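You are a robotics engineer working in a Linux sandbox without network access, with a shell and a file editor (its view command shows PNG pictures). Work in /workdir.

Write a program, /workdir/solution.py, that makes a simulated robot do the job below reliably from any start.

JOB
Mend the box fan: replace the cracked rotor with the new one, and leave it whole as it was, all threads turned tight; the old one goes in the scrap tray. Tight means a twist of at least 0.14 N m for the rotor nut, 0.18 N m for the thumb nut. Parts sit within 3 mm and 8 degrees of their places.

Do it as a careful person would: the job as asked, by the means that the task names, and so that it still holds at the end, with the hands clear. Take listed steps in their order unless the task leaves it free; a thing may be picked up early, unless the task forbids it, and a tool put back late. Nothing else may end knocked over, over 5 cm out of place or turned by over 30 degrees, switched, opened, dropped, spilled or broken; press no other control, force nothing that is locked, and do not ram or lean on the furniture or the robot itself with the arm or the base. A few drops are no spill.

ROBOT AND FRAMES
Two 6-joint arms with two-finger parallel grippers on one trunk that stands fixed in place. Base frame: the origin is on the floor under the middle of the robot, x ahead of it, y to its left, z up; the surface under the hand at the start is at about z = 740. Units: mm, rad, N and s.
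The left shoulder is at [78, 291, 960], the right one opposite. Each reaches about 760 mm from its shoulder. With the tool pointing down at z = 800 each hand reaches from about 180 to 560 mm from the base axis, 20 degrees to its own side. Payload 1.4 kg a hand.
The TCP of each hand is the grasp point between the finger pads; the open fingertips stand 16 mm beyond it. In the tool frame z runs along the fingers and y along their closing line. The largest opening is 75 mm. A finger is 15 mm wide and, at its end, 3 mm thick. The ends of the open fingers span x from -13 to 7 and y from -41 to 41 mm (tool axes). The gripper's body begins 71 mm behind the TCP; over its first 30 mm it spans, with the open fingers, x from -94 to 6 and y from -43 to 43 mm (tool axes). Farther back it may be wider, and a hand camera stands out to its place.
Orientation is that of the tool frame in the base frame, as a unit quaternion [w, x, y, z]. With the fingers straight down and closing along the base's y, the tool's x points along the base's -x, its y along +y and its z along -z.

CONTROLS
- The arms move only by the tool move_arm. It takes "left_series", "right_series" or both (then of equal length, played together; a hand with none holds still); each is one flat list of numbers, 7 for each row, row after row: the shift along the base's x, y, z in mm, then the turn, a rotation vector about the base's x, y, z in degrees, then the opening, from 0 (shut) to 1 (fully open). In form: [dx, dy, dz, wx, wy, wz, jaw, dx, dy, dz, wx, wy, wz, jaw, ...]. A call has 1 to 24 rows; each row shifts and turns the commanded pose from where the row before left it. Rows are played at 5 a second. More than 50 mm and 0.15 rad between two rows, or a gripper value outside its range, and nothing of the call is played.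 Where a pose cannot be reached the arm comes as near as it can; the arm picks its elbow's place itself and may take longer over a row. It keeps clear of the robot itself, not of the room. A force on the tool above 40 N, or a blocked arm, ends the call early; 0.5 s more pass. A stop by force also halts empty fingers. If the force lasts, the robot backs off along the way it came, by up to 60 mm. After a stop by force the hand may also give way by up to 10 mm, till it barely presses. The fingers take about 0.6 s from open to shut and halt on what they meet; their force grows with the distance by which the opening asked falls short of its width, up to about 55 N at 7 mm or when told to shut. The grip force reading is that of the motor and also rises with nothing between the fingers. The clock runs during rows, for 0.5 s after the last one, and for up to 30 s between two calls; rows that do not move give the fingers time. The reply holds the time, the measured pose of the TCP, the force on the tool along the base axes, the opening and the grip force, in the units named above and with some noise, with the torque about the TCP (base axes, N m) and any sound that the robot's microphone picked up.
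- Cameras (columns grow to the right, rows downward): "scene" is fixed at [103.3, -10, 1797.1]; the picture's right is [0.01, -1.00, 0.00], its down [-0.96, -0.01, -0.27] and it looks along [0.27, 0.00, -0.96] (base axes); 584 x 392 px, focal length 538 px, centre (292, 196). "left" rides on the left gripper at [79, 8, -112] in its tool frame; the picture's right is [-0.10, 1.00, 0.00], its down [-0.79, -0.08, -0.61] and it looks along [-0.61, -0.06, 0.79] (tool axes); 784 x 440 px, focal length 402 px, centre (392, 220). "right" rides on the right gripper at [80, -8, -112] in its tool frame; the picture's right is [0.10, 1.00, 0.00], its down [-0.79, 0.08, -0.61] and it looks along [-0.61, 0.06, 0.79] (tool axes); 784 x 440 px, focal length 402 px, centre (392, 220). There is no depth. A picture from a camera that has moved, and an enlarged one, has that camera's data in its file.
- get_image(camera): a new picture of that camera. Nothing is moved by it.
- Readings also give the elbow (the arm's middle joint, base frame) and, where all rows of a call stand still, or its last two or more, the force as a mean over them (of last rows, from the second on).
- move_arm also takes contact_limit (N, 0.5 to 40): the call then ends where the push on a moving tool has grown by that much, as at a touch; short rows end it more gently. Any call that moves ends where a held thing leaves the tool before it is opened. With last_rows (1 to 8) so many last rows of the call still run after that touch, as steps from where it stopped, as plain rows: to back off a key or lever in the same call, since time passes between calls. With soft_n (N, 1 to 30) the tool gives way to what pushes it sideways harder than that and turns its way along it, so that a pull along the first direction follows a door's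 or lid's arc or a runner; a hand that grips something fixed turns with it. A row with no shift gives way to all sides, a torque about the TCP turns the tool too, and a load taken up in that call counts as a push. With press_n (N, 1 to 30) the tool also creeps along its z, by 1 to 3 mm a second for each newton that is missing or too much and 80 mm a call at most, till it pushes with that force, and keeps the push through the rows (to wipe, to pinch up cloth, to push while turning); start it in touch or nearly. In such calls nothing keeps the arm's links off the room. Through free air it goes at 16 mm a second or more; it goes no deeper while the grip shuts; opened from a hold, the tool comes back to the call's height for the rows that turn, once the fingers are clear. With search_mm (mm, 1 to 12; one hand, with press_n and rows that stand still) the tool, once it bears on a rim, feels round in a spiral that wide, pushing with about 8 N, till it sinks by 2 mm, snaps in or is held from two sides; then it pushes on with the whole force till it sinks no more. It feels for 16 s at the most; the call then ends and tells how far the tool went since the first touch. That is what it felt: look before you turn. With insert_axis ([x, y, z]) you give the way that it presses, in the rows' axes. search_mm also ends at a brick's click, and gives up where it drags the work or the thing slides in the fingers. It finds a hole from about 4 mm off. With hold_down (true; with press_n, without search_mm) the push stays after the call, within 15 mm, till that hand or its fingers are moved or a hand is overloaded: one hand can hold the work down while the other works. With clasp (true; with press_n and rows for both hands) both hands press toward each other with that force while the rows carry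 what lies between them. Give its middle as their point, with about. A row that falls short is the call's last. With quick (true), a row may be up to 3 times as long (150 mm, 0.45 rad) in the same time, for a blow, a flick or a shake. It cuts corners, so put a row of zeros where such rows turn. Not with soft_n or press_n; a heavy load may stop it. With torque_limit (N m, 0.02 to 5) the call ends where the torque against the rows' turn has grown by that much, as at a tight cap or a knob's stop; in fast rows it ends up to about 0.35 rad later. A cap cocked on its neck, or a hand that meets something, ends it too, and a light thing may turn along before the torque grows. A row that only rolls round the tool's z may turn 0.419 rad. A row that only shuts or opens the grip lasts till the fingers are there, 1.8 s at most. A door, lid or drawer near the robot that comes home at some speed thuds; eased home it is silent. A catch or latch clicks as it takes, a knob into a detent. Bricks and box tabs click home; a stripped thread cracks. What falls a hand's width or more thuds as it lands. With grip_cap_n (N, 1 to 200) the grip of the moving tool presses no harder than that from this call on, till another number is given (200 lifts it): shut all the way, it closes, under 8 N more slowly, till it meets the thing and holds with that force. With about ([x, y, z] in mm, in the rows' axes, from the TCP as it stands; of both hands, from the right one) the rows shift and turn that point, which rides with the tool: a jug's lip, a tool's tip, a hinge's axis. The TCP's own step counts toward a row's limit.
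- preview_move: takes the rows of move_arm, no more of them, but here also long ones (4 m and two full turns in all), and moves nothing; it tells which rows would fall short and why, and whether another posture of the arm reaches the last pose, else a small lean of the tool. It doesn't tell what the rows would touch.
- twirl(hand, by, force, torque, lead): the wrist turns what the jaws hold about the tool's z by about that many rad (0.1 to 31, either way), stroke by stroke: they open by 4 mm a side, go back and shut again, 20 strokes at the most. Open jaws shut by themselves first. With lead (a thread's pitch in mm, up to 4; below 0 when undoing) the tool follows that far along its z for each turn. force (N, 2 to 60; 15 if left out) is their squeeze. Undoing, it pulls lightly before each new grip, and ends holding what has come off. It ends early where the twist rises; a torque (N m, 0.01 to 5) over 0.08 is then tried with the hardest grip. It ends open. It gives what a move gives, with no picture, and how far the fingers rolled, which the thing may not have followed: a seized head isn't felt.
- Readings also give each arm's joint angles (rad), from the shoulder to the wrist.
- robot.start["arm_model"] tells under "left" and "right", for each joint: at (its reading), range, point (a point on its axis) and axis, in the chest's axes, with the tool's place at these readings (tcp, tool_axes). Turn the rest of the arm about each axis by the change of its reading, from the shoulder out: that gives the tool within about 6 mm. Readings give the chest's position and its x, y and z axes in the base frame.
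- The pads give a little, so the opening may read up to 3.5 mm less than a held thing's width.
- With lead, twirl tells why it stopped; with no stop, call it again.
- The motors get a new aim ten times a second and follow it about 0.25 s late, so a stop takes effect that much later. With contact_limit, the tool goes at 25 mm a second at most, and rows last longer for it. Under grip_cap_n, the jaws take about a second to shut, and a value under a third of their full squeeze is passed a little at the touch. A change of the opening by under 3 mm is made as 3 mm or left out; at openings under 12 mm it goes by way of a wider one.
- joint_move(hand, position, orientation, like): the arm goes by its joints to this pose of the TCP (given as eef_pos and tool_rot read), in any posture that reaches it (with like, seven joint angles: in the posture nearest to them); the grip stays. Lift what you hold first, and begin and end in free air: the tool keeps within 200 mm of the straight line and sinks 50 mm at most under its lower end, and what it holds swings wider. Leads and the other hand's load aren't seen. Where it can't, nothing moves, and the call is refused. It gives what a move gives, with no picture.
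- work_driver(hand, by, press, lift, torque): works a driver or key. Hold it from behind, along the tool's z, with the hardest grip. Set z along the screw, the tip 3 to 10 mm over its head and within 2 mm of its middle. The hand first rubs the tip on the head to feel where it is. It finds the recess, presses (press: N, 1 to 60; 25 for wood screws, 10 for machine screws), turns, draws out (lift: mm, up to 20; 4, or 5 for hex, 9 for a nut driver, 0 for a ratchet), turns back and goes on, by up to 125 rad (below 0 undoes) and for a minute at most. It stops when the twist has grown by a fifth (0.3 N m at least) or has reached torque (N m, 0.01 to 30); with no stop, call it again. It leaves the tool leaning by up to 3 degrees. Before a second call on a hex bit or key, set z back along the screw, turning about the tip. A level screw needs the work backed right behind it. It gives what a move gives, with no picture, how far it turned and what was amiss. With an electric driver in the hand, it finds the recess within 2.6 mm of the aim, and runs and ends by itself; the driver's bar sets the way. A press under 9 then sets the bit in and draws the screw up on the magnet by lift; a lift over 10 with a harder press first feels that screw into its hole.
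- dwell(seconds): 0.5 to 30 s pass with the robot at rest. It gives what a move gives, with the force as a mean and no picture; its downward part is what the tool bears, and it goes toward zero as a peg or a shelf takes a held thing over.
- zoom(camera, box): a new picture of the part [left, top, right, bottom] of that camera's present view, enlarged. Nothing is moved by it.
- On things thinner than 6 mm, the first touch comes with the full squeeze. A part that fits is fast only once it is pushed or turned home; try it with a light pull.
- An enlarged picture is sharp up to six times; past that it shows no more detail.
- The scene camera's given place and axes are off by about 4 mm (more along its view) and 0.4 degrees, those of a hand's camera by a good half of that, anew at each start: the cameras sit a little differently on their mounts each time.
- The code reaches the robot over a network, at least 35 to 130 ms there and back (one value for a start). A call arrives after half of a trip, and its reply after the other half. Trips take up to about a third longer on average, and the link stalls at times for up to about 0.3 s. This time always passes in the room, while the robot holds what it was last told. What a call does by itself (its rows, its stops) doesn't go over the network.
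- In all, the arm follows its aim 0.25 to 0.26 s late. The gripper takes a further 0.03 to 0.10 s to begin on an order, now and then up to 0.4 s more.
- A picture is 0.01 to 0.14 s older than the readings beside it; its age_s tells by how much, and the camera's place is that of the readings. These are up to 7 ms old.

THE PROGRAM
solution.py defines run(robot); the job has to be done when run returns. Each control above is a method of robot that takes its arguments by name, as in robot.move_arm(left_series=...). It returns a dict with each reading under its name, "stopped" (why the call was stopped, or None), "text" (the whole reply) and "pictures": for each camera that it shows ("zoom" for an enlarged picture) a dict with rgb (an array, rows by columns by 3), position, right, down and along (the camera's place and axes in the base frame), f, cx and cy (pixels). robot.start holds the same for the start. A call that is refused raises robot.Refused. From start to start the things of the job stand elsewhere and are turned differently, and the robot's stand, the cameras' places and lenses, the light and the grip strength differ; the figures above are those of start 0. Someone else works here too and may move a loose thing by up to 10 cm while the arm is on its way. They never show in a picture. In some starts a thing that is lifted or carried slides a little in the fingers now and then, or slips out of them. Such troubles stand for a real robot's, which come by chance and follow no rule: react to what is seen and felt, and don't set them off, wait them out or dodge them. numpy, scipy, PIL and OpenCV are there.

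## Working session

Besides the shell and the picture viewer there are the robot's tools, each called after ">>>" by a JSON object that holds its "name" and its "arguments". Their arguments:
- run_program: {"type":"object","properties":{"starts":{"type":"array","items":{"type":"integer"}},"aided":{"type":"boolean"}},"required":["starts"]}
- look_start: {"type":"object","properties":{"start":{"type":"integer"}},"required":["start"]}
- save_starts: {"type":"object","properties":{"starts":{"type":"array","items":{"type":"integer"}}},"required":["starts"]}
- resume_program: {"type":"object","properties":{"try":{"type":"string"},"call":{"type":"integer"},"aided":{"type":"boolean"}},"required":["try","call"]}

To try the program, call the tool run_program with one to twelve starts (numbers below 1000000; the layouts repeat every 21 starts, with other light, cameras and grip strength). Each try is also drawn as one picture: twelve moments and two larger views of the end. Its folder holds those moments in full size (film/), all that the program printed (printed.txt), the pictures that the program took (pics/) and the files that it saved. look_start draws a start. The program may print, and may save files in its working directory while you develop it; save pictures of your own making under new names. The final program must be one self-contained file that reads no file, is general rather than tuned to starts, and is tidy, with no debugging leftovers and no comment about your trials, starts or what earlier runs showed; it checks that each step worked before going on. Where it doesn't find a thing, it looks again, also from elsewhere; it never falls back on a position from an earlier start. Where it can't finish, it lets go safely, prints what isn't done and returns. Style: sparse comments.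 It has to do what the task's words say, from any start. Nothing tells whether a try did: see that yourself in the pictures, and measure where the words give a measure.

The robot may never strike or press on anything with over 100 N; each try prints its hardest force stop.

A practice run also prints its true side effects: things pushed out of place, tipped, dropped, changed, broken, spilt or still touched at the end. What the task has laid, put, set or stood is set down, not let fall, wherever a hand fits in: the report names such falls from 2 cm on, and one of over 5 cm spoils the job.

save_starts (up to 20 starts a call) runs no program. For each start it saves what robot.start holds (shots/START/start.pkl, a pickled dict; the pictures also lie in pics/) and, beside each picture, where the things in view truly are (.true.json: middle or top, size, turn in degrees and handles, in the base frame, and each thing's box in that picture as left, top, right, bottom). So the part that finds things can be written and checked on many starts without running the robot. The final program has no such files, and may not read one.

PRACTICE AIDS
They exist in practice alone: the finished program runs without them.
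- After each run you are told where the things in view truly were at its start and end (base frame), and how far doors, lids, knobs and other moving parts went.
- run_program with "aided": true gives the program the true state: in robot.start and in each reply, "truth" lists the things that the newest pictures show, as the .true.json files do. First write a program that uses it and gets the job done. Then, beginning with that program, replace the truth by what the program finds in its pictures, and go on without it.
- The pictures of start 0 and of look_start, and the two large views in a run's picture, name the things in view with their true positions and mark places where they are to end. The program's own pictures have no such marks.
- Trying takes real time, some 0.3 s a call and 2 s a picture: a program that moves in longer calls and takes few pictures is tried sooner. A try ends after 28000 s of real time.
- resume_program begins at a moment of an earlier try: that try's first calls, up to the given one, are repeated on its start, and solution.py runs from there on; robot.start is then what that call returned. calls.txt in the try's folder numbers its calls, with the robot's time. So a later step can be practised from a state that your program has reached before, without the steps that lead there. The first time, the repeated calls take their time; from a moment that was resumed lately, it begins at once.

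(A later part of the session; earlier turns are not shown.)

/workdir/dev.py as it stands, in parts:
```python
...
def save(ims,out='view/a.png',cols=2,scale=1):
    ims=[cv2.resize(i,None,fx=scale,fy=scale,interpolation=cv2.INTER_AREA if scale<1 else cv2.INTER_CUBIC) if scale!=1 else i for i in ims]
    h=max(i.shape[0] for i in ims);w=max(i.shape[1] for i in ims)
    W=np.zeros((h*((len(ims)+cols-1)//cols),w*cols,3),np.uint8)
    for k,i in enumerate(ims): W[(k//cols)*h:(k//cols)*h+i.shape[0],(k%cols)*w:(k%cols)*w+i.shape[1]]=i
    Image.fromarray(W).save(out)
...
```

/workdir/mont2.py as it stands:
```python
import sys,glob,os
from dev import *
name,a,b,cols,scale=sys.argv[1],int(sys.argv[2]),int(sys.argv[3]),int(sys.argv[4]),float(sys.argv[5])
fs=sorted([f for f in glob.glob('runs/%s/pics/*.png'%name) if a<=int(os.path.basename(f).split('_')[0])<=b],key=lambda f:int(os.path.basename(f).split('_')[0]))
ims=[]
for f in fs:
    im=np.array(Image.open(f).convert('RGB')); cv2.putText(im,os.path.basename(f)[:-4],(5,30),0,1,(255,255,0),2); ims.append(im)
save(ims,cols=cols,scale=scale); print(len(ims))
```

View /workdir/view/a.png

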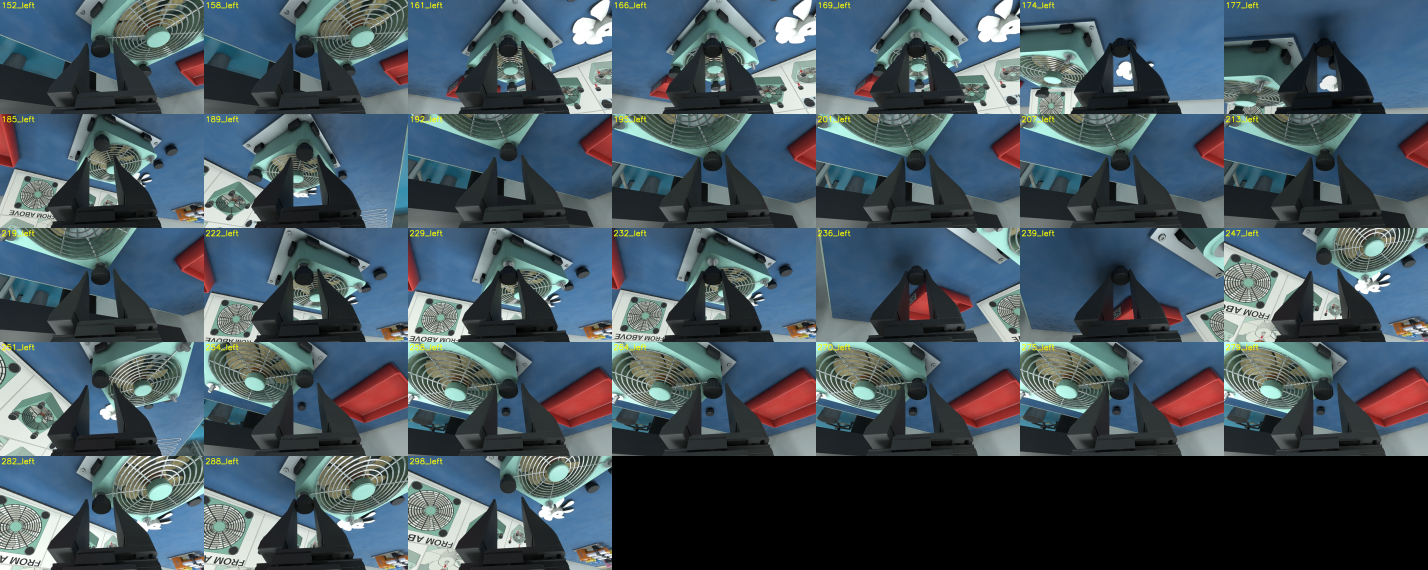

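>>> {"name": "run_program", "arguments": {"starts": [512,513,514,515,516,517,518,519,520,7321,48113,905277]}}

```text
start 512: the program ran to its end; ended at 1494 s after 879 calls; force stops 0; side effects: none; picture: runs/050_start512/film.png
truly, at the start (base frame, mm): new rotor middle [370.0, 128.0, 751.0], turned -102.0 degrees; wire guard middle [358.0, -90.0, 807.0], turned -90.0 degrees; rotor nut middle [358.0, -90.0, 792.0], turned -90.0 degrees; thumb nut middle [301.0, -33.0, 813.0], turned -90.0 degrees; thumb nut middle [415.0, -33.0, 813.0], turned -90.0 degrees; thumb nut middle [301.0, -147.0, 813.0], turned -90.0 degrees; thumb nut middle [415.0, -147.0, 813.0], turned -90.0 degrees; cracked rotor middle [358.0, -90.0, 773.0], turned -90.0 degrees; scrap tray top [418.0, -390.0, 744.0], turned -90.0 degrees; box fan case middle [358.0, -90.0, 781.0], turned -90.0 degrees; scrap tray middle [418.0, -390.0, 757.0], turned -90.0 degrees; box fan leaflet middle [629.0, 19.0, 873.0], turned -86.0 degrees
truly, at the end (base frame, mm): new rotor middle [358.0, -90.0, 773.0], turned -125.0 degrees; wire guard middle [358.0, -90.0, 807.0], turned -90.0 degrees; rotor nut middle [358.0, -90.0, 792.0], turned -164.0 degrees; thumb nut middle [301.0, -33.0, 813.0], turned -154.0 degrees; thumb nut middle [415.0, -34.0, 813.0], turned -112.0 degrees; thumb nut middle [300.0, -147.0, 813.0], turned -107.0 degrees; thumb nut middle [414.0, -148.0, 813.0], turned -108.0 degrees; cracked rotor middle [418.0, -392.0, 755.0], turned -136.0 degrees; scrap tray top [418.0, -390.0, 744.0], turned -90.0 degrees; scrap tray middle [418.0, -390.0, 757.0], turned -90.0 degrees; box fan case middle [358.0, -90.0, 781.0], turned -90.0 degrees
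The fan is mended.

start 513: the program ran to its end; ended at 1457 s after 845 calls; force stops 0; side effects: none; picture: runs/050_start513/film.png
truly, at the start (base frame, mm): new rotor middle [394.0, 146.0, 751.0], turned 110.0 degrees; wire guard middle [358.0, -40.0, 807.0], turned -90.0 degrees; rotor nut middle [358.0, -40.0, 792.0], turned -90.0 degrees; thumb nut middle [301.0, 17.0, 813.0], turned -90.0 degrees; thumb nut middle [415.0, 17.0, 813.0], turned -90.0 degrees; thumb nut middle [301.0, -97.0, 813.0], turned -90.0 degrees; thumb nut middle [415.0, -97.0, 813.0], turned -90.0 degrees; cracked rotor middle [358.0, -40.0, 773.0], turned -90.0 degrees; scrap tray top [418.0, -340.0, 744.0], turned -90.0 degrees; box fan case middle [358.0, -40.0, 781.0], turned -90.0 degrees; scrap tray middle [418.0, -340.0, 757.0], turned -90.0 degrees; box fan leaflet middle [675.0, -164.0, 873.0], turned -96.0 degrees
truly, at the end (base frame, mm): new rotor middle [358.0, -40.0, 773.0], turned 86.0 degrees; wire guard middle [357.0, -41.0, 807.0], turned -90.0 degrees; rotor nut middle [358.0, -40.0, 792.0], turned -82.0 degrees; thumb nut middle [300.0, 16.0, 813.0], turned -108.0 degrees; thumb nut middle [414.0, 17.0, 813.0], turned -111.0 degrees; thumb nut middle [301.0, -98.0, 813.0], turned -102.0 degrees; thumb nut middle [415.0, -97.0, 813.0], turned -107.0 degrees; cracked rotor middle [419.0, -341.0, 755.0], turned -139.0 degrees; scrap tray top [418.0, -340.0, 744.0], turned -90.0 degrees; scrap tray middle [418.0, -340.0, 757.0], turned -90.0 degrees; box fan case middle [358.0, -40.0, 781.0], turned -90.0 degrees; box fan leaflet middle [675.0, -164.0, 873.0], turned -96.0 degrees
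The fan is mended.

start 514: the program ran to its end; ended at 1514 s after 912 calls; force stops 0; side effects: none; picture: runs/050_start514/film.png
truly, at the start (base frame, mm): new rotor middle [425.0, 189.0, 751.0], turned 64.0 degrees; wire guard middle [358.0, 10.0, 807.0], turned -90.0 degrees; rotor nut middle [358.0, 10.0, 792.0], turned -90.0 degrees; thumb nut middle [301.0, 67.0, 813.0], turned -90.0 degrees; thumb nut middle [415.0, 67.0, 813.0], turned -90.0 degrees; thumb nut middle [301.0, -47.0, 813.0], turned -90.0 degrees; thumb nut middle [415.0, -47.0, 813.0], turned -90.0 degrees; cracked rotor middle [358.0, 10.0, 773.0], turned -90.0 degrees; scrap tray top [418.0, -290.0, 744.0], turned -90.0 degrees; box fan case middle [358.0, 10.0, 781.0], turned -90.0 degrees; scrap tray middle [418.0, -290.0, 757.0], turned -90.0 degrees; box fan leaflet middle [674.0, -60.0, 873.0], turned -97.0 degrees
truly, at the end (base frame, mm): new rotor middle [357.0, 10.0, 773.0], turned 38.0 degrees; wire guard middle [357.0, 10.0, 807.0], turned -89.0 degrees; rotor nut middle [358.0, 10.0, 792.0], turned -91.0 degrees; thumb nut middle [300.0, 66.0, 813.0], turned -107.0 degrees; thumb nut middle [414.0, 67.0, 813.0], turned -87.0 degrees; thumb nut middle [301.0, -48.0, 813.0], turned -107.0 degrees; thumb nut middle [415.0, -47.0, 813.0], turned -107.0 degrees; cracked rotor middle [420.0, -291.0, 755.0], turned -133.0 degrees; scrap tray top [418.0, -290.0, 744.0], turned -90.0 degrees; scrap tray middle [418.0, -290.0, 757.0], turned -90.0 degrees; box fan case middle [358.0, 10.0, 781.0], turned -89.0 degrees
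Trouble: the first thumb nut is not where it was
The fan is mended.

start 515: the program ran to its end; ended at 1516 s after 930 calls; force stops 0; side effects: none; picture: runs/050_start515/film.png
truly, at the start (base frame, mm): new rotor middle [610.0, 287.0, 751.0], turned -78.0 degrees; wire guard middle [458.0, 10.0, 807.0], turned -90.0 degrees; rotor nut middle [458.0, 10.0, 792.0], turned -90.0 degrees; thumb nut middle [401.0, 67.0, 813.0], turned -90.0 degrees; thumb nut middle [515.0, 67.0, 813.0], turned -90.0 degrees; thumb nut middle [401.0, -47.0, 813.0], turned -90.0 degrees; thumb nut middle [515.0, -47.0, 813.0], turned -90.0 degrees; cracked rotor middle [458.0, 10.0, 773.0], turned -90.0 degrees; scrap tray top [518.0, -290.0, 744.0], turned -90.0 degrees; box fan case middle [458.0, 10.0, 781.0], turned -90.0 degrees; scrap tray middle [518.0, -290.0, 757.0], turned -90.0 degrees
truly, at the end (base frame, mm): new rotor middle [457.0, 10.0, 773.0], turned -107.0 degrees; wire guard middle [458.0, 10.0, 807.0], turned -90.0 degrees; rotor nut middle [458.0, 10.0, 792.0], turned -80.0 degrees; thumb nut middle [400.0, 66.0, 813.0], turned -109.0 degrees; thumb nut middle [514.0, 67.0, 813.0], turned 9.0 degrees; thumb nut middle [401.0, -48.0, 813.0], turned -149.0 degrees; thumb nut middle [515.0, -47.0, 813.0], turned 147.0 degrees; cracked rotor middle [519.0, -290.0, 755.0], turned -146.0 degrees; scrap tray top [518.0, -290.0, 744.0], turned -90.0 degrees; scrap tray middle [518.0, -290.0, 757.0], turned -90.0 degrees; box fan case middle [458.0, 10.0, 781.0], turned -89.0 degrees
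Trouble: the new rotor is not where it was
The fan is mended.

start 516: the program ran to its end; ended at 1523 s after 875 calls; force stops 0; side effects: none; picture: runs/050_start516/film.png
truly, at the start (base frame, mm): new rotor middle [367.0, 334.0, 751.0], turned 116.0 degrees; wire guard middle [358.0, 110.0, 807.0], turned -90.0 degrees; rotor nut middle [358.0, 110.0, 792.0], turned -90.0 degrees; thumb nut middle [301.0, 167.0, 813.0], turned -90.0 degrees; thumb nut middle [415.0, 167.0, 813.0], turned -90.0 degrees; thumb nut middle [301.0, 53.0, 813.0], turned -90.0 degrees; thumb nut middle [415.0, 53.0, 813.0], turned -90.0 degrees; cracked rotor middle [358.0, 110.0, 773.0], turned -90.0 degrees; scrap tray top [418.0, -190.0, 744.0], turned -90.0 degrees; box fan case middle [358.0, 110.0, 781.0], turned -90.0 degrees; scrap tray middle [418.0, -190.0, 757.0], turned -90.0 degrees; box fan leaflet middle [662.0, 3.0, 873.0], turned -89.0 degrees
truly, at the end (base frame, mm): new rotor middle [358.0, 110.0, 773.0], turned 77.0 degrees; wire guard middle [358.0, 110.0, 807.0], turned -90.0 degrees; rotor nut middle [357.0, 109.0, 792.0], turned -77.0 degrees; thumb nut middle [300.0, 166.0, 813.0], turned -119.0 degrees; thumb nut middle [414.0, 166.0, 813.0], turned -115.0 degrees; thumb nut middle [301.0, 52.0, 813.0], turned -137.0 degrees; thumb nut middle [415.0, 52.0, 813.0], turned -30.0 degrees; cracked rotor middle [417.0, -190.0, 755.0], turned -124.0 degrees; scrap tray top [418.0, -190.0, 744.0], turned -90.0 degrees; box fan case middle [357.0, 109.0, 781.0], turned -90.0 degrees; scrap tray middle [418.0, -190.0, 757.0], turned -90.0 degrees
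Trouble: the guard is not where it was
The fan is mended.

start 517: the program ran to its end; ended at 1486 s after 878 calls; force stops 0; side effects: none; picture: runs/050_start517/film.png
truly, at the start (base frame, mm): new rotor middle [364.0, 128.0, 751.0], turned 141.0 degrees; wire guard middle [358.0, -40.0, 807.0], turned -90.0 degrees; rotor nut middle [358.0, -40.0, 792.0], turned -90.0 degrees; thumb nut middle [301.0, 17.0, 813.0], turned -90.0 degrees; thumb nut middle [415.0, 17.0, 813.0], turned -90.0 degrees; thumb nut middle [301.0, -97.0, 813.0], turned -90.0 degrees; thumb nut middle [415.0, -97.0, 813.0], turned -90.0 degrees; cracked rotor middle [358.0, -40.0, 773.0], turned -90.0 degrees; scrap tray top [418.0, -340.0, 744.0], turned -90.0 degrees; box fan case middle [358.0, -40.0, 781.0], turned -90.0 degrees; scrap tray middle [418.0, -340.0, 757.0], turned -90.0 degrees; box fan leaflet middle [584.0, 11.0, 873.0], turned -86.0 degrees
truly, at the end (base frame, mm): new rotor middle [357.0, -41.0, 773.0], turned 122.0 degrees; wire guard middle [358.0, -40.0, 807.0], turned -90.0 degrees; rotor nut middle [357.0, -41.0, 792.0], turned -75.0 degrees; thumb nut middle [300.0, 16.0, 813.0], turned -105.0 degrees; thumb nut middle [414.0, 17.0, 813.0], turned -130.0 degrees; thumb nut middle [415.0, -97.0, 813.0], turned -104.0 degrees; cracked rotor middle [419.0, -339.0, 755.0], turned -139.0 degrees; scrap tray top [418.0, -340.0, 744.0], turned -90.0 degrees; scrap tray middle [418.0, -340.0, 757.0], turned -90.0 degrees; box fan case middle [357.0, -41.0, 781.0], turned -90.0 degrees
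Trouble: the first thumb nut is not where it was
The fan is mended.

start 518: the program ran to its end; ended at 1525 s after 948 calls; force stops 0; side effects: none; picture: runs/050_start518/film.png
truly, at the start (base frame, mm): new rotor middle [323.0, 263.0, 751.0], turned -16.0 degrees; wire guard middle [408.0, 60.0, 807.0], turned -90.0 degrees; rotor nut middle [408.0, 60.0, 792.0], turned -90.0 degrees; thumb nut middle [351.0, 117.0, 813.0], turned -90.0 degrees; thumb nut middle [465.0, 117.0, 813.0], turned -90.0 degrees; thumb nut middle [351.0, 3.0, 813.0], turned -90.0 degrees; thumb nut middle [465.0, 3.0, 813.0], turned -90.0 degrees; cracked rotor middle [408.0, 60.0, 773.0], turned -90.0 degrees; scrap tray top [468.0, -240.0, 744.0], turned -90.0 degrees; box fan case middle [408.0, 60.0, 781.0], turned -90.0 degrees; scrap tray middle [468.0, -240.0, 757.0], turned -90.0 degrees; box fan leaflet middle [677.0, 78.0, 873.0], turned -89.0 degrees
truly, at the end (base frame, mm): new rotor middle [407.0, 60.0, 773.0], turned -44.0 degrees; wire guard middle [408.0, 60.0, 807.0], turned -89.0 degrees; rotor nut middle [408.0, 60.0, 792.0], turned -64.0 degrees; thumb nut middle [350.0, 116.0, 813.0], turned -104.0 degrees; thumb nut middle [464.0, 117.0, 813.0], turned -113.0 degrees; thumb nut middle [351.0, 2.0, 813.0], turned -151.0 degrees; thumb nut middle [465.0, 3.0, 813.0], turned 92.0 degrees; cracked rotor middle [469.0, -241.0, 755.0], turned -124.0 degrees; scrap tray top [468.0, -240.0, 744.0], turned -90.0 degrees; scrap tray middle [468.0, -240.0, 757.0], turned -90.0 degrees; box fan case middle [408.0, 60.0, 781.0], turned -90.0 degrees
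Trouble: the rotor nut is not where it was
The fan is mended.

start 519: the program ran to its end; ended at 1495 s after 915 calls; force stops 0; side effects: none; picture: runs/050_start519/film.png
truly, at the start (base frame, mm): new rotor middle [523.0, 147.0, 751.0], turned -35.0 degrees; wire guard middle [458.0, -40.0, 807.0], turned -90.0 degrees; rotor nut middle [458.0, -40.0, 792.0], turned -90.0 degrees; thumb nut middle [401.0, 17.0, 813.0], turned -90.0 degrees; thumb nut middle [515.0, 17.0, 813.0], turned -90.0 degrees; thumb nut middle [401.0, -97.0, 813.0], turned -90.0 degrees; thumb nut middle [515.0, -97.0, 813.0], turned -90.0 degrees; cracked rotor middle [458.0, -40.0, 773.0], turned -90.0 degrees; scrap tray top [518.0, -340.0, 744.0], turned -90.0 degrees; box fan case middle [458.0, -40.0, 781.0], turned -90.0 degrees; scrap tray middle [518.0, -340.0, 757.0], turned -90.0 degrees
truly, at the end (base frame, mm): new rotor middle [457.0, -40.0, 773.0], turned -58.0 degrees; wire guard middle [457.0, -40.0, 807.0], turned -89.0 degrees; rotor nut middle [458.0, -40.0, 792.0], turned -75.0 degrees; thumb nut middle [400.0, 16.0, 813.0], turned -108.0 degrees; thumb nut middle [514.0, 17.0, 813.0], turned -169.0 degrees; thumb nut middle [401.0, -98.0, 813.0], turned -108.0 degrees; thumb nut middle [515.0, -97.0, 813.0], turned 89.0 degrees; cracked rotor middle [521.0, -340.0, 755.0], turned -127.0 degrees; scrap tray top [518.0, -340.0, 744.0], turned -90.0 degrees; scrap tray middle [518.0, -340.0, 757.0], turned -90.0 degrees; box fan case middle [458.0, -40.0, 781.0], turned -90.0 degrees
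The fan is mended.

start 520: the program ran to its end; ended at 1445 s after 839 calls; force stops 0; side effects: none; picture: runs/050_start520/film.png
truly, at the start (base frame, mm): new rotor middle [350.0, 169.0, 751.0], turned -150.0 degrees; wire guard middle [358.0, -40.0, 807.0], turned -90.0 degrees; rotor nut middle [358.0, -40.0, 792.0], turned -90.0 degrees; thumb nut middle [301.0, 17.0, 813.0], turned -90.0 degrees; thumb nut middle [415.0, 17.0, 813.0], turned -90.0 degrees; thumb nut middle [301.0, -97.0, 813.0], turned -90.0 degrees; thumb nut middle [415.0, -97.0, 813.0], turned -90.0 degrees; cracked rotor middle [358.0, -40.0, 773.0], turned -90.0 degrees; scrap tray top [418.0, -340.0, 744.0], turned -90.0 degrees; box fan case middle [358.0, -40.0, 781.0], turned -90.0 degrees; scrap tray middle [418.0, -340.0, 757.0], turned -90.0 degrees; box fan leaflet middle [646.0, 35.0, 873.0], turned -90.0 degrees
truly, at the end (base frame, mm): new rotor middle [358.0, -40.0, 773.0], turned -175.0 degrees; wire guard middle [357.0, -40.0, 807.0], turned -90.0 degrees; rotor nut middle [358.0, -40.0, 792.0], turned -76.0 degrees; thumb nut middle [301.0, 17.0, 813.0], turned -112.0 degrees; thumb nut middle [415.0, 16.0, 813.0], turned -111.0 degrees; thumb nut middle [300.0, -97.0, 813.0], turned -106.0 degrees; thumb nut middle [414.0, -98.0, 813.0], turned -110.0 degrees; cracked rotor middle [418.0, -340.0, 755.0], turned -136.0 degrees; scrap tray top [418.0, -340.0, 744.0], turned -90.0 degrees; scrap tray middle [418.0, -340.0, 757.0], turned -90.0 degrees; box fan case middle [358.0, -40.0, 781.0], turned -90.0 degrees
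The fan is mended.

start 7321: the program ran to its end; ended at 1507 s after 892 calls; force stops 0; side effects: none; picture: runs/050_start7321/film.png
truly, at the start (base frame, mm): new rotor middle [364.0, 128.0, 751.0], turned 141.0 degrees; wire guard middle [358.0, -40.0, 807.0], turned -90.0 degrees; rotor nut middle [358.0, -40.0, 792.0], turned -90.0 degrees; thumb nut middle [301.0, 17.0, 813.0], turned -90.0 degrees; thumb nut middle [415.0, 17.0, 813.0], turned -90.0 degrees; thumb nut middle [301.0, -97.0, 813.0], turned -90.0 degrees; thumb nut middle [415.0, -97.0, 813.0], turned -90.0 degrees; cracked rotor middle [358.0, -40.0, 773.0], turned -90.0 degrees; scrap tray top [418.0, -340.0, 744.0], turned -90.0 degrees; box fan case middle [358.0, -40.0, 781.0], turned -90.0 degrees; scrap tray middle [418.0, -340.0, 757.0], turned -90.0 degrees; box fan leaflet middle [584.0, 11.0, 873.0], turned -86.0 degrees
truly, at the end (base frame, mm): new rotor middle [358.0, -41.0, 773.0], turned 129.0 degrees; wire guard middle [358.0, -40.0, 807.0], turned -90.0 degrees; rotor nut middle [358.0, -40.0, 792.0], turned -76.0 degrees; thumb nut middle [300.0, 16.0, 813.0], turned -109.0 degrees; thumb nut middle [414.0, 17.0, 813.0], turned -113.0 degrees; thumb nut middle [301.0, -98.0, 813.0], turned -107.0 degrees; thumb nut middle [415.0, -97.0, 813.0], turned -106.0 degrees; cracked rotor middle [418.0, -341.0, 755.0], turned -138.0 degrees; scrap tray top [418.0, -340.0, 744.0], turned -90.0 degrees; scrap tray middle [418.0, -340.0, 757.0], turned -90.0 degrees; box fan case middle [358.0, -40.0, 781.0], turned -90.0 degrees
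The fan is mended.

start 48113: the program ran to its end; ended at 1574 s after 898 calls; force stops 0; side effects: none; picture: runs/050_start48113/film.png
truly, at the start (base frame, mm): new rotor middle [368.0, 110.0, 751.0], turned -25.0 degrees; wire guard middle [458.0, -90.0, 807.0], turned -90.0 degrees; rotor nut middle [458.0, -90.0, 792.0], turned -90.0 degrees; thumb nut middle [401.0, -33.0, 813.0], turned -90.0 degrees; thumb nut middle [515.0, -33.0, 813.0], turned -90.0 degrees; thumb nut middle [401.0, -147.0, 813.0], turned -90.0 degrees; thumb nut middle [515.0, -147.0, 813.0], turned -90.0 degrees; cracked rotor middle [458.0, -90.0, 773.0], turned -90.0 degrees; scrap tray top [518.0, -390.0, 744.0], turned -90.0 degrees; box fan case middle [458.0, -90.0, 781.0], turned -90.0 degrees; scrap tray middle [518.0, -390.0, 757.0], turned -90.0 degrees
truly, at the end (base frame, mm): new rotor middle [457.0, -90.0, 773.0], turned -39.0 degrees; wire guard middle [458.0, -90.0, 807.0], turned -90.0 degrees; rotor nut middle [458.0, -90.0, 792.0], turned -77.0 degrees; thumb nut middle [400.0, -34.0, 813.0], turned 36.0 degrees; thumb nut middle [514.0, -33.0, 813.0], turned -130.0 degrees; thumb nut middle [401.0, -148.0, 813.0], turned -107.0 degrees; thumb nut middle [515.0, -147.0, 813.0], turned -154.0 degrees; cracked rotor middle [520.0, -391.0, 755.0], turned -129.0 degrees; scrap tray top [518.0, -390.0, 744.0], turned -90.0 degrees; scrap tray middle [518.0, -390.0, 757.0], turned -90.0 degrees; box fan case middle [458.0, -90.0, 781.0], turned -90.0 degrees
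The fan is mended.

start 905277: the program ran to its end; ended at 1557 s after 895 calls; force stops 0; side effects: none; picture: runs/050_start905277/film.png
truly, at the start (base frame, mm): new rotor middle [394.0, 146.0, 751.0], turned 110.0 degrees; wire guard middle [358.0, -40.0, 807.0], turned -90.0 degrees; rotor nut middle [358.0, -40.0, 792.0], turned -90.0 degrees; thumb nut middle [301.0, 17.0, 813.0], turned -90.0 degrees; thumb nut middle [415.0, 17.0, 813.0], turned -90.0 degrees; thumb nut middle [301.0, -97.0, 813.0], turned -90.0 degrees; thumb nut middle [415.0, -97.0, 813.0], turned -90.0 degrees; cracked rotor middle [358.0, -40.0, 773.0], turned -90.0 degrees; scrap tray top [418.0, -340.0, 744.0], turned -90.0 degrees; box fan case middle [358.0, -40.0, 781.0], turned -90.0 degrees; scrap tray middle [418.0, -340.0, 757.0], turned -90.0 degrees; box fan leaflet middle [675.0, -164.0, 873.0], turned -96.0 degrees
truly, at the end (base frame, mm): new rotor middle [358.0, -40.0, 773.0], turned 85.0 degrees; wire guard middle [358.0, -40.0, 807.0], turned -90.0 degrees; rotor nut middle [358.0, -40.0, 792.0], turned -90.0 degrees; thumb nut middle [301.0, 18.0, 813.0], turned 151.0 degrees; thumb nut middle [415.0, 17.0, 813.0], turned -113.0 degrees; thumb nut middle [300.0, -96.0, 813.0], turned -106.0 degrees; thumb nut middle [414.0, -97.0, 813.0], turned -110.0 degrees; cracked rotor middle [419.0, -340.0, 755.0], turned -135.0 degrees; scrap tray top [418.0, -340.0, 744.0], turned -90.0 degrees; scrap tray middle [418.0, -340.0, 757.0], turned -90.0 degrees; box fan case middle [358.0, -40.0, 781.0], turned -90.0 degrees; box fan leaflet middle [675.0, -164.0, 873.0], turned -96.0 degrees
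Trouble: the second thumb nut is not where it was
The fan is mended.
```

```bash
cd /workdir; python3 mont2.py 050_start517 700 1000 8 0.24
```

```text
54
```

View /workdir/view/a.png

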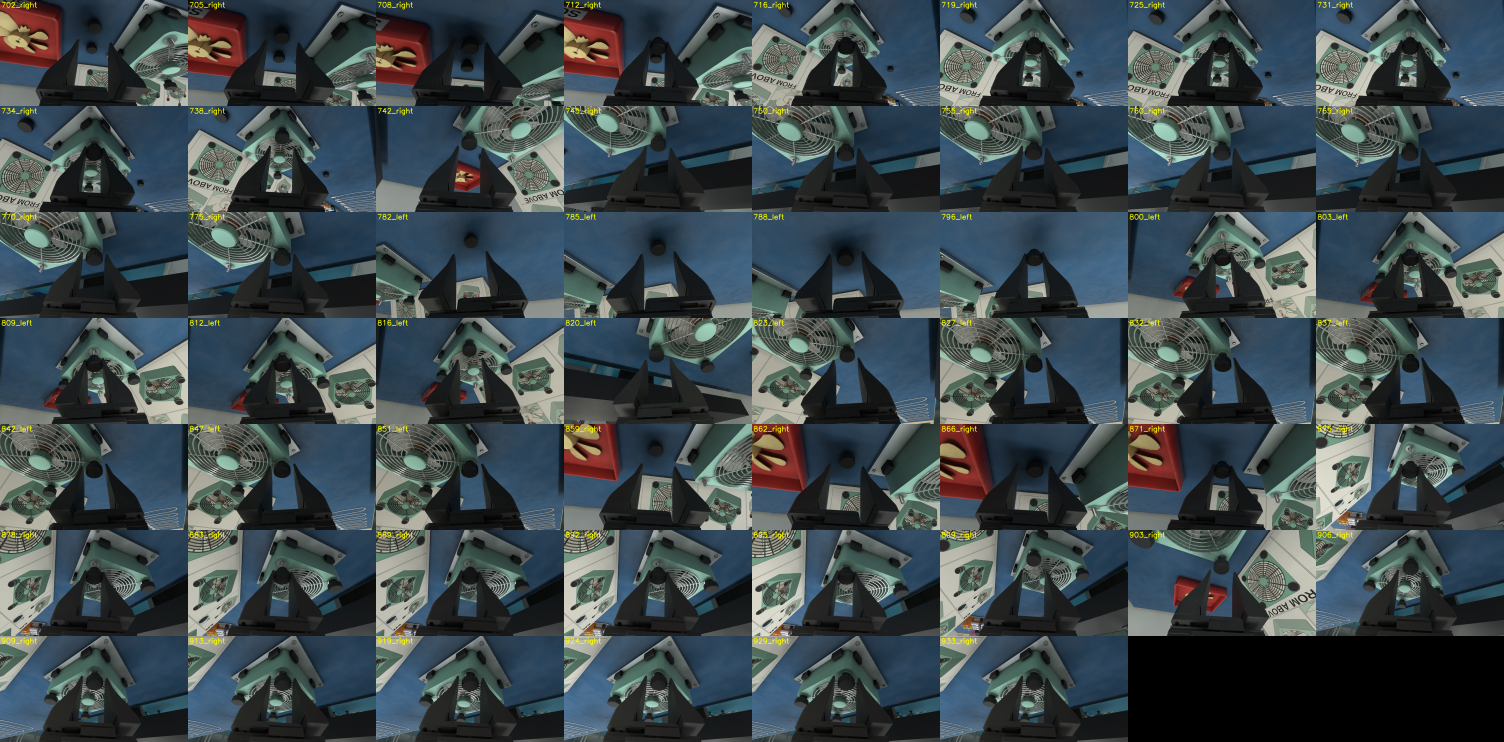

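View /workdir/runs/050_start517/film.png

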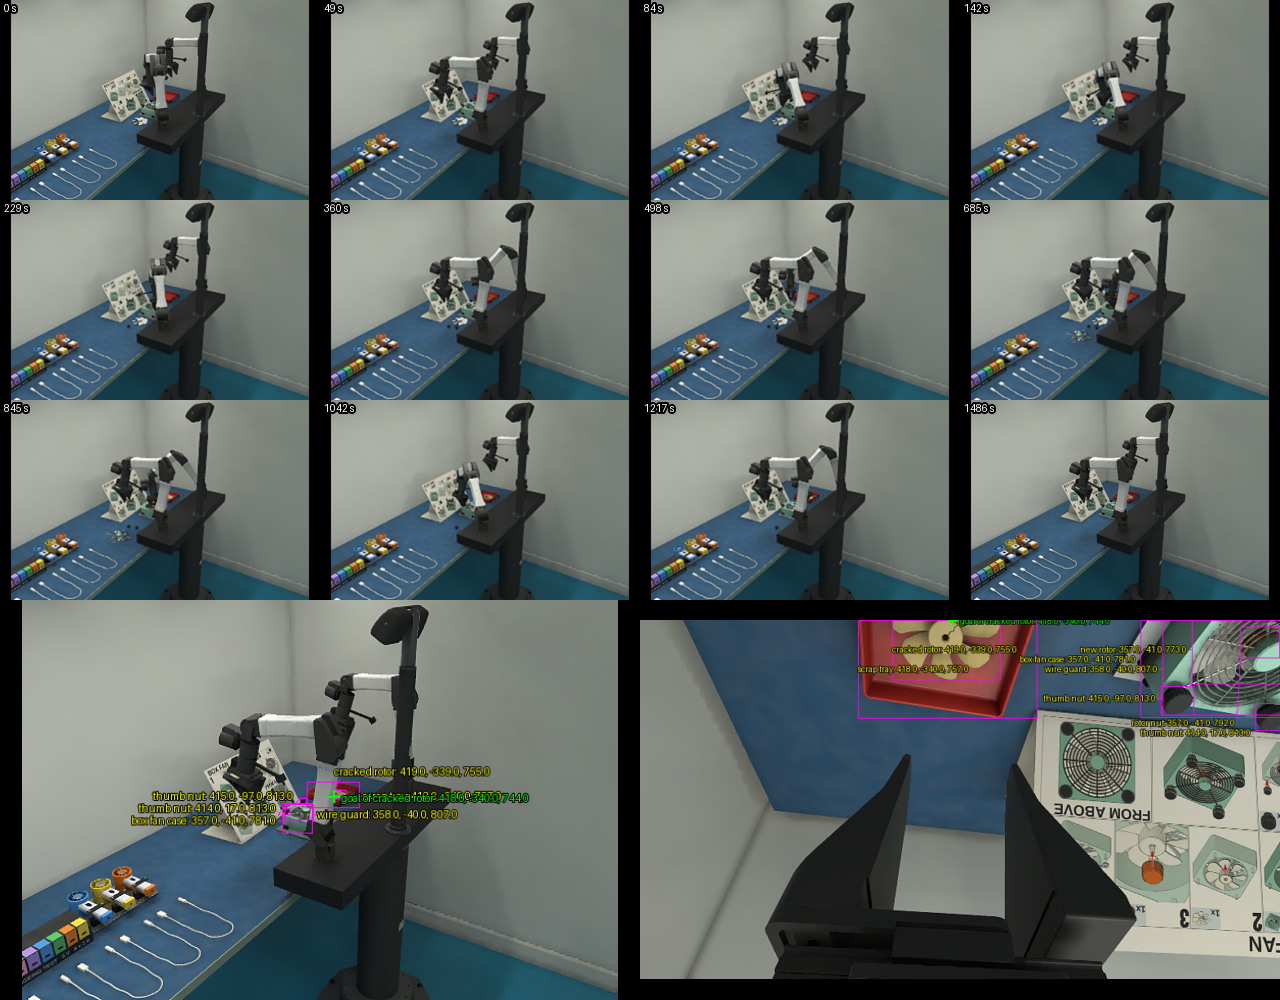

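```bash
cd /workdir && python3 - <<'E'
from dev import *
ims=[]
for n in ('750_right','775_right','875_right','899_right'):
    im=np.array(Image.open('runs/050_start517/pics/%s.png'%n).convert('RGB')).astype(float)
    im=np.clip(255*(im/255)**0.7,0,255).astype(np.uint8).copy(); cv2.putText(im,n,(5,30),0,1,(255,255,0),2); ims.append(im)
save(ims,cols=2,scale=1.0)
E
cmp solution.py old/solution_046.py && echo "final file is the tried one"; grep -n -E "open\(|pickle|truth|_D\b" solution.py; cat runs/046_*/printed.txt runs/050_*/printed.txt | sort | uniq -c; grep -l "not where" runs/046_*/printed.txt runs/050_*/printed.txt | wc -l
```

```text
final file is the tried one
     24 The fan is mended.
      3 Trouble: the first thumb nut is not where it was
      1 Trouble: the fourth thumb nut is still fast
      1 Trouble: the guard is not where it was
      1 Trouble: the new rotor is not where it was
      1 Trouble: the rotor nut is not where it was
      2 Trouble: the second thumb nut is not where it was
      1 Trouble: there is no room for the guard
8
```

View /workdir/view/a.png

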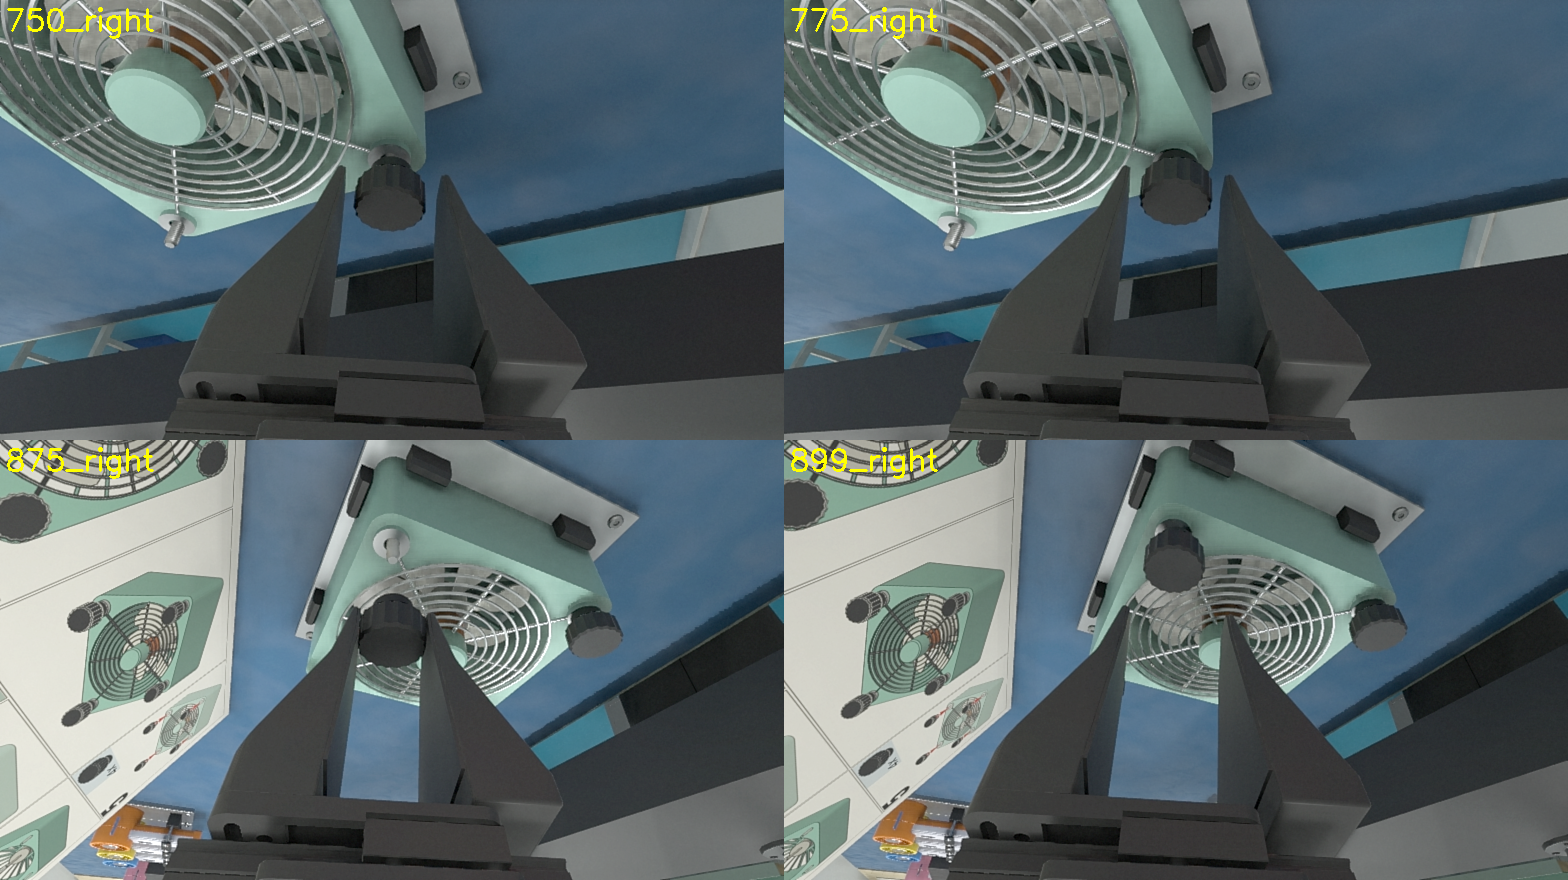

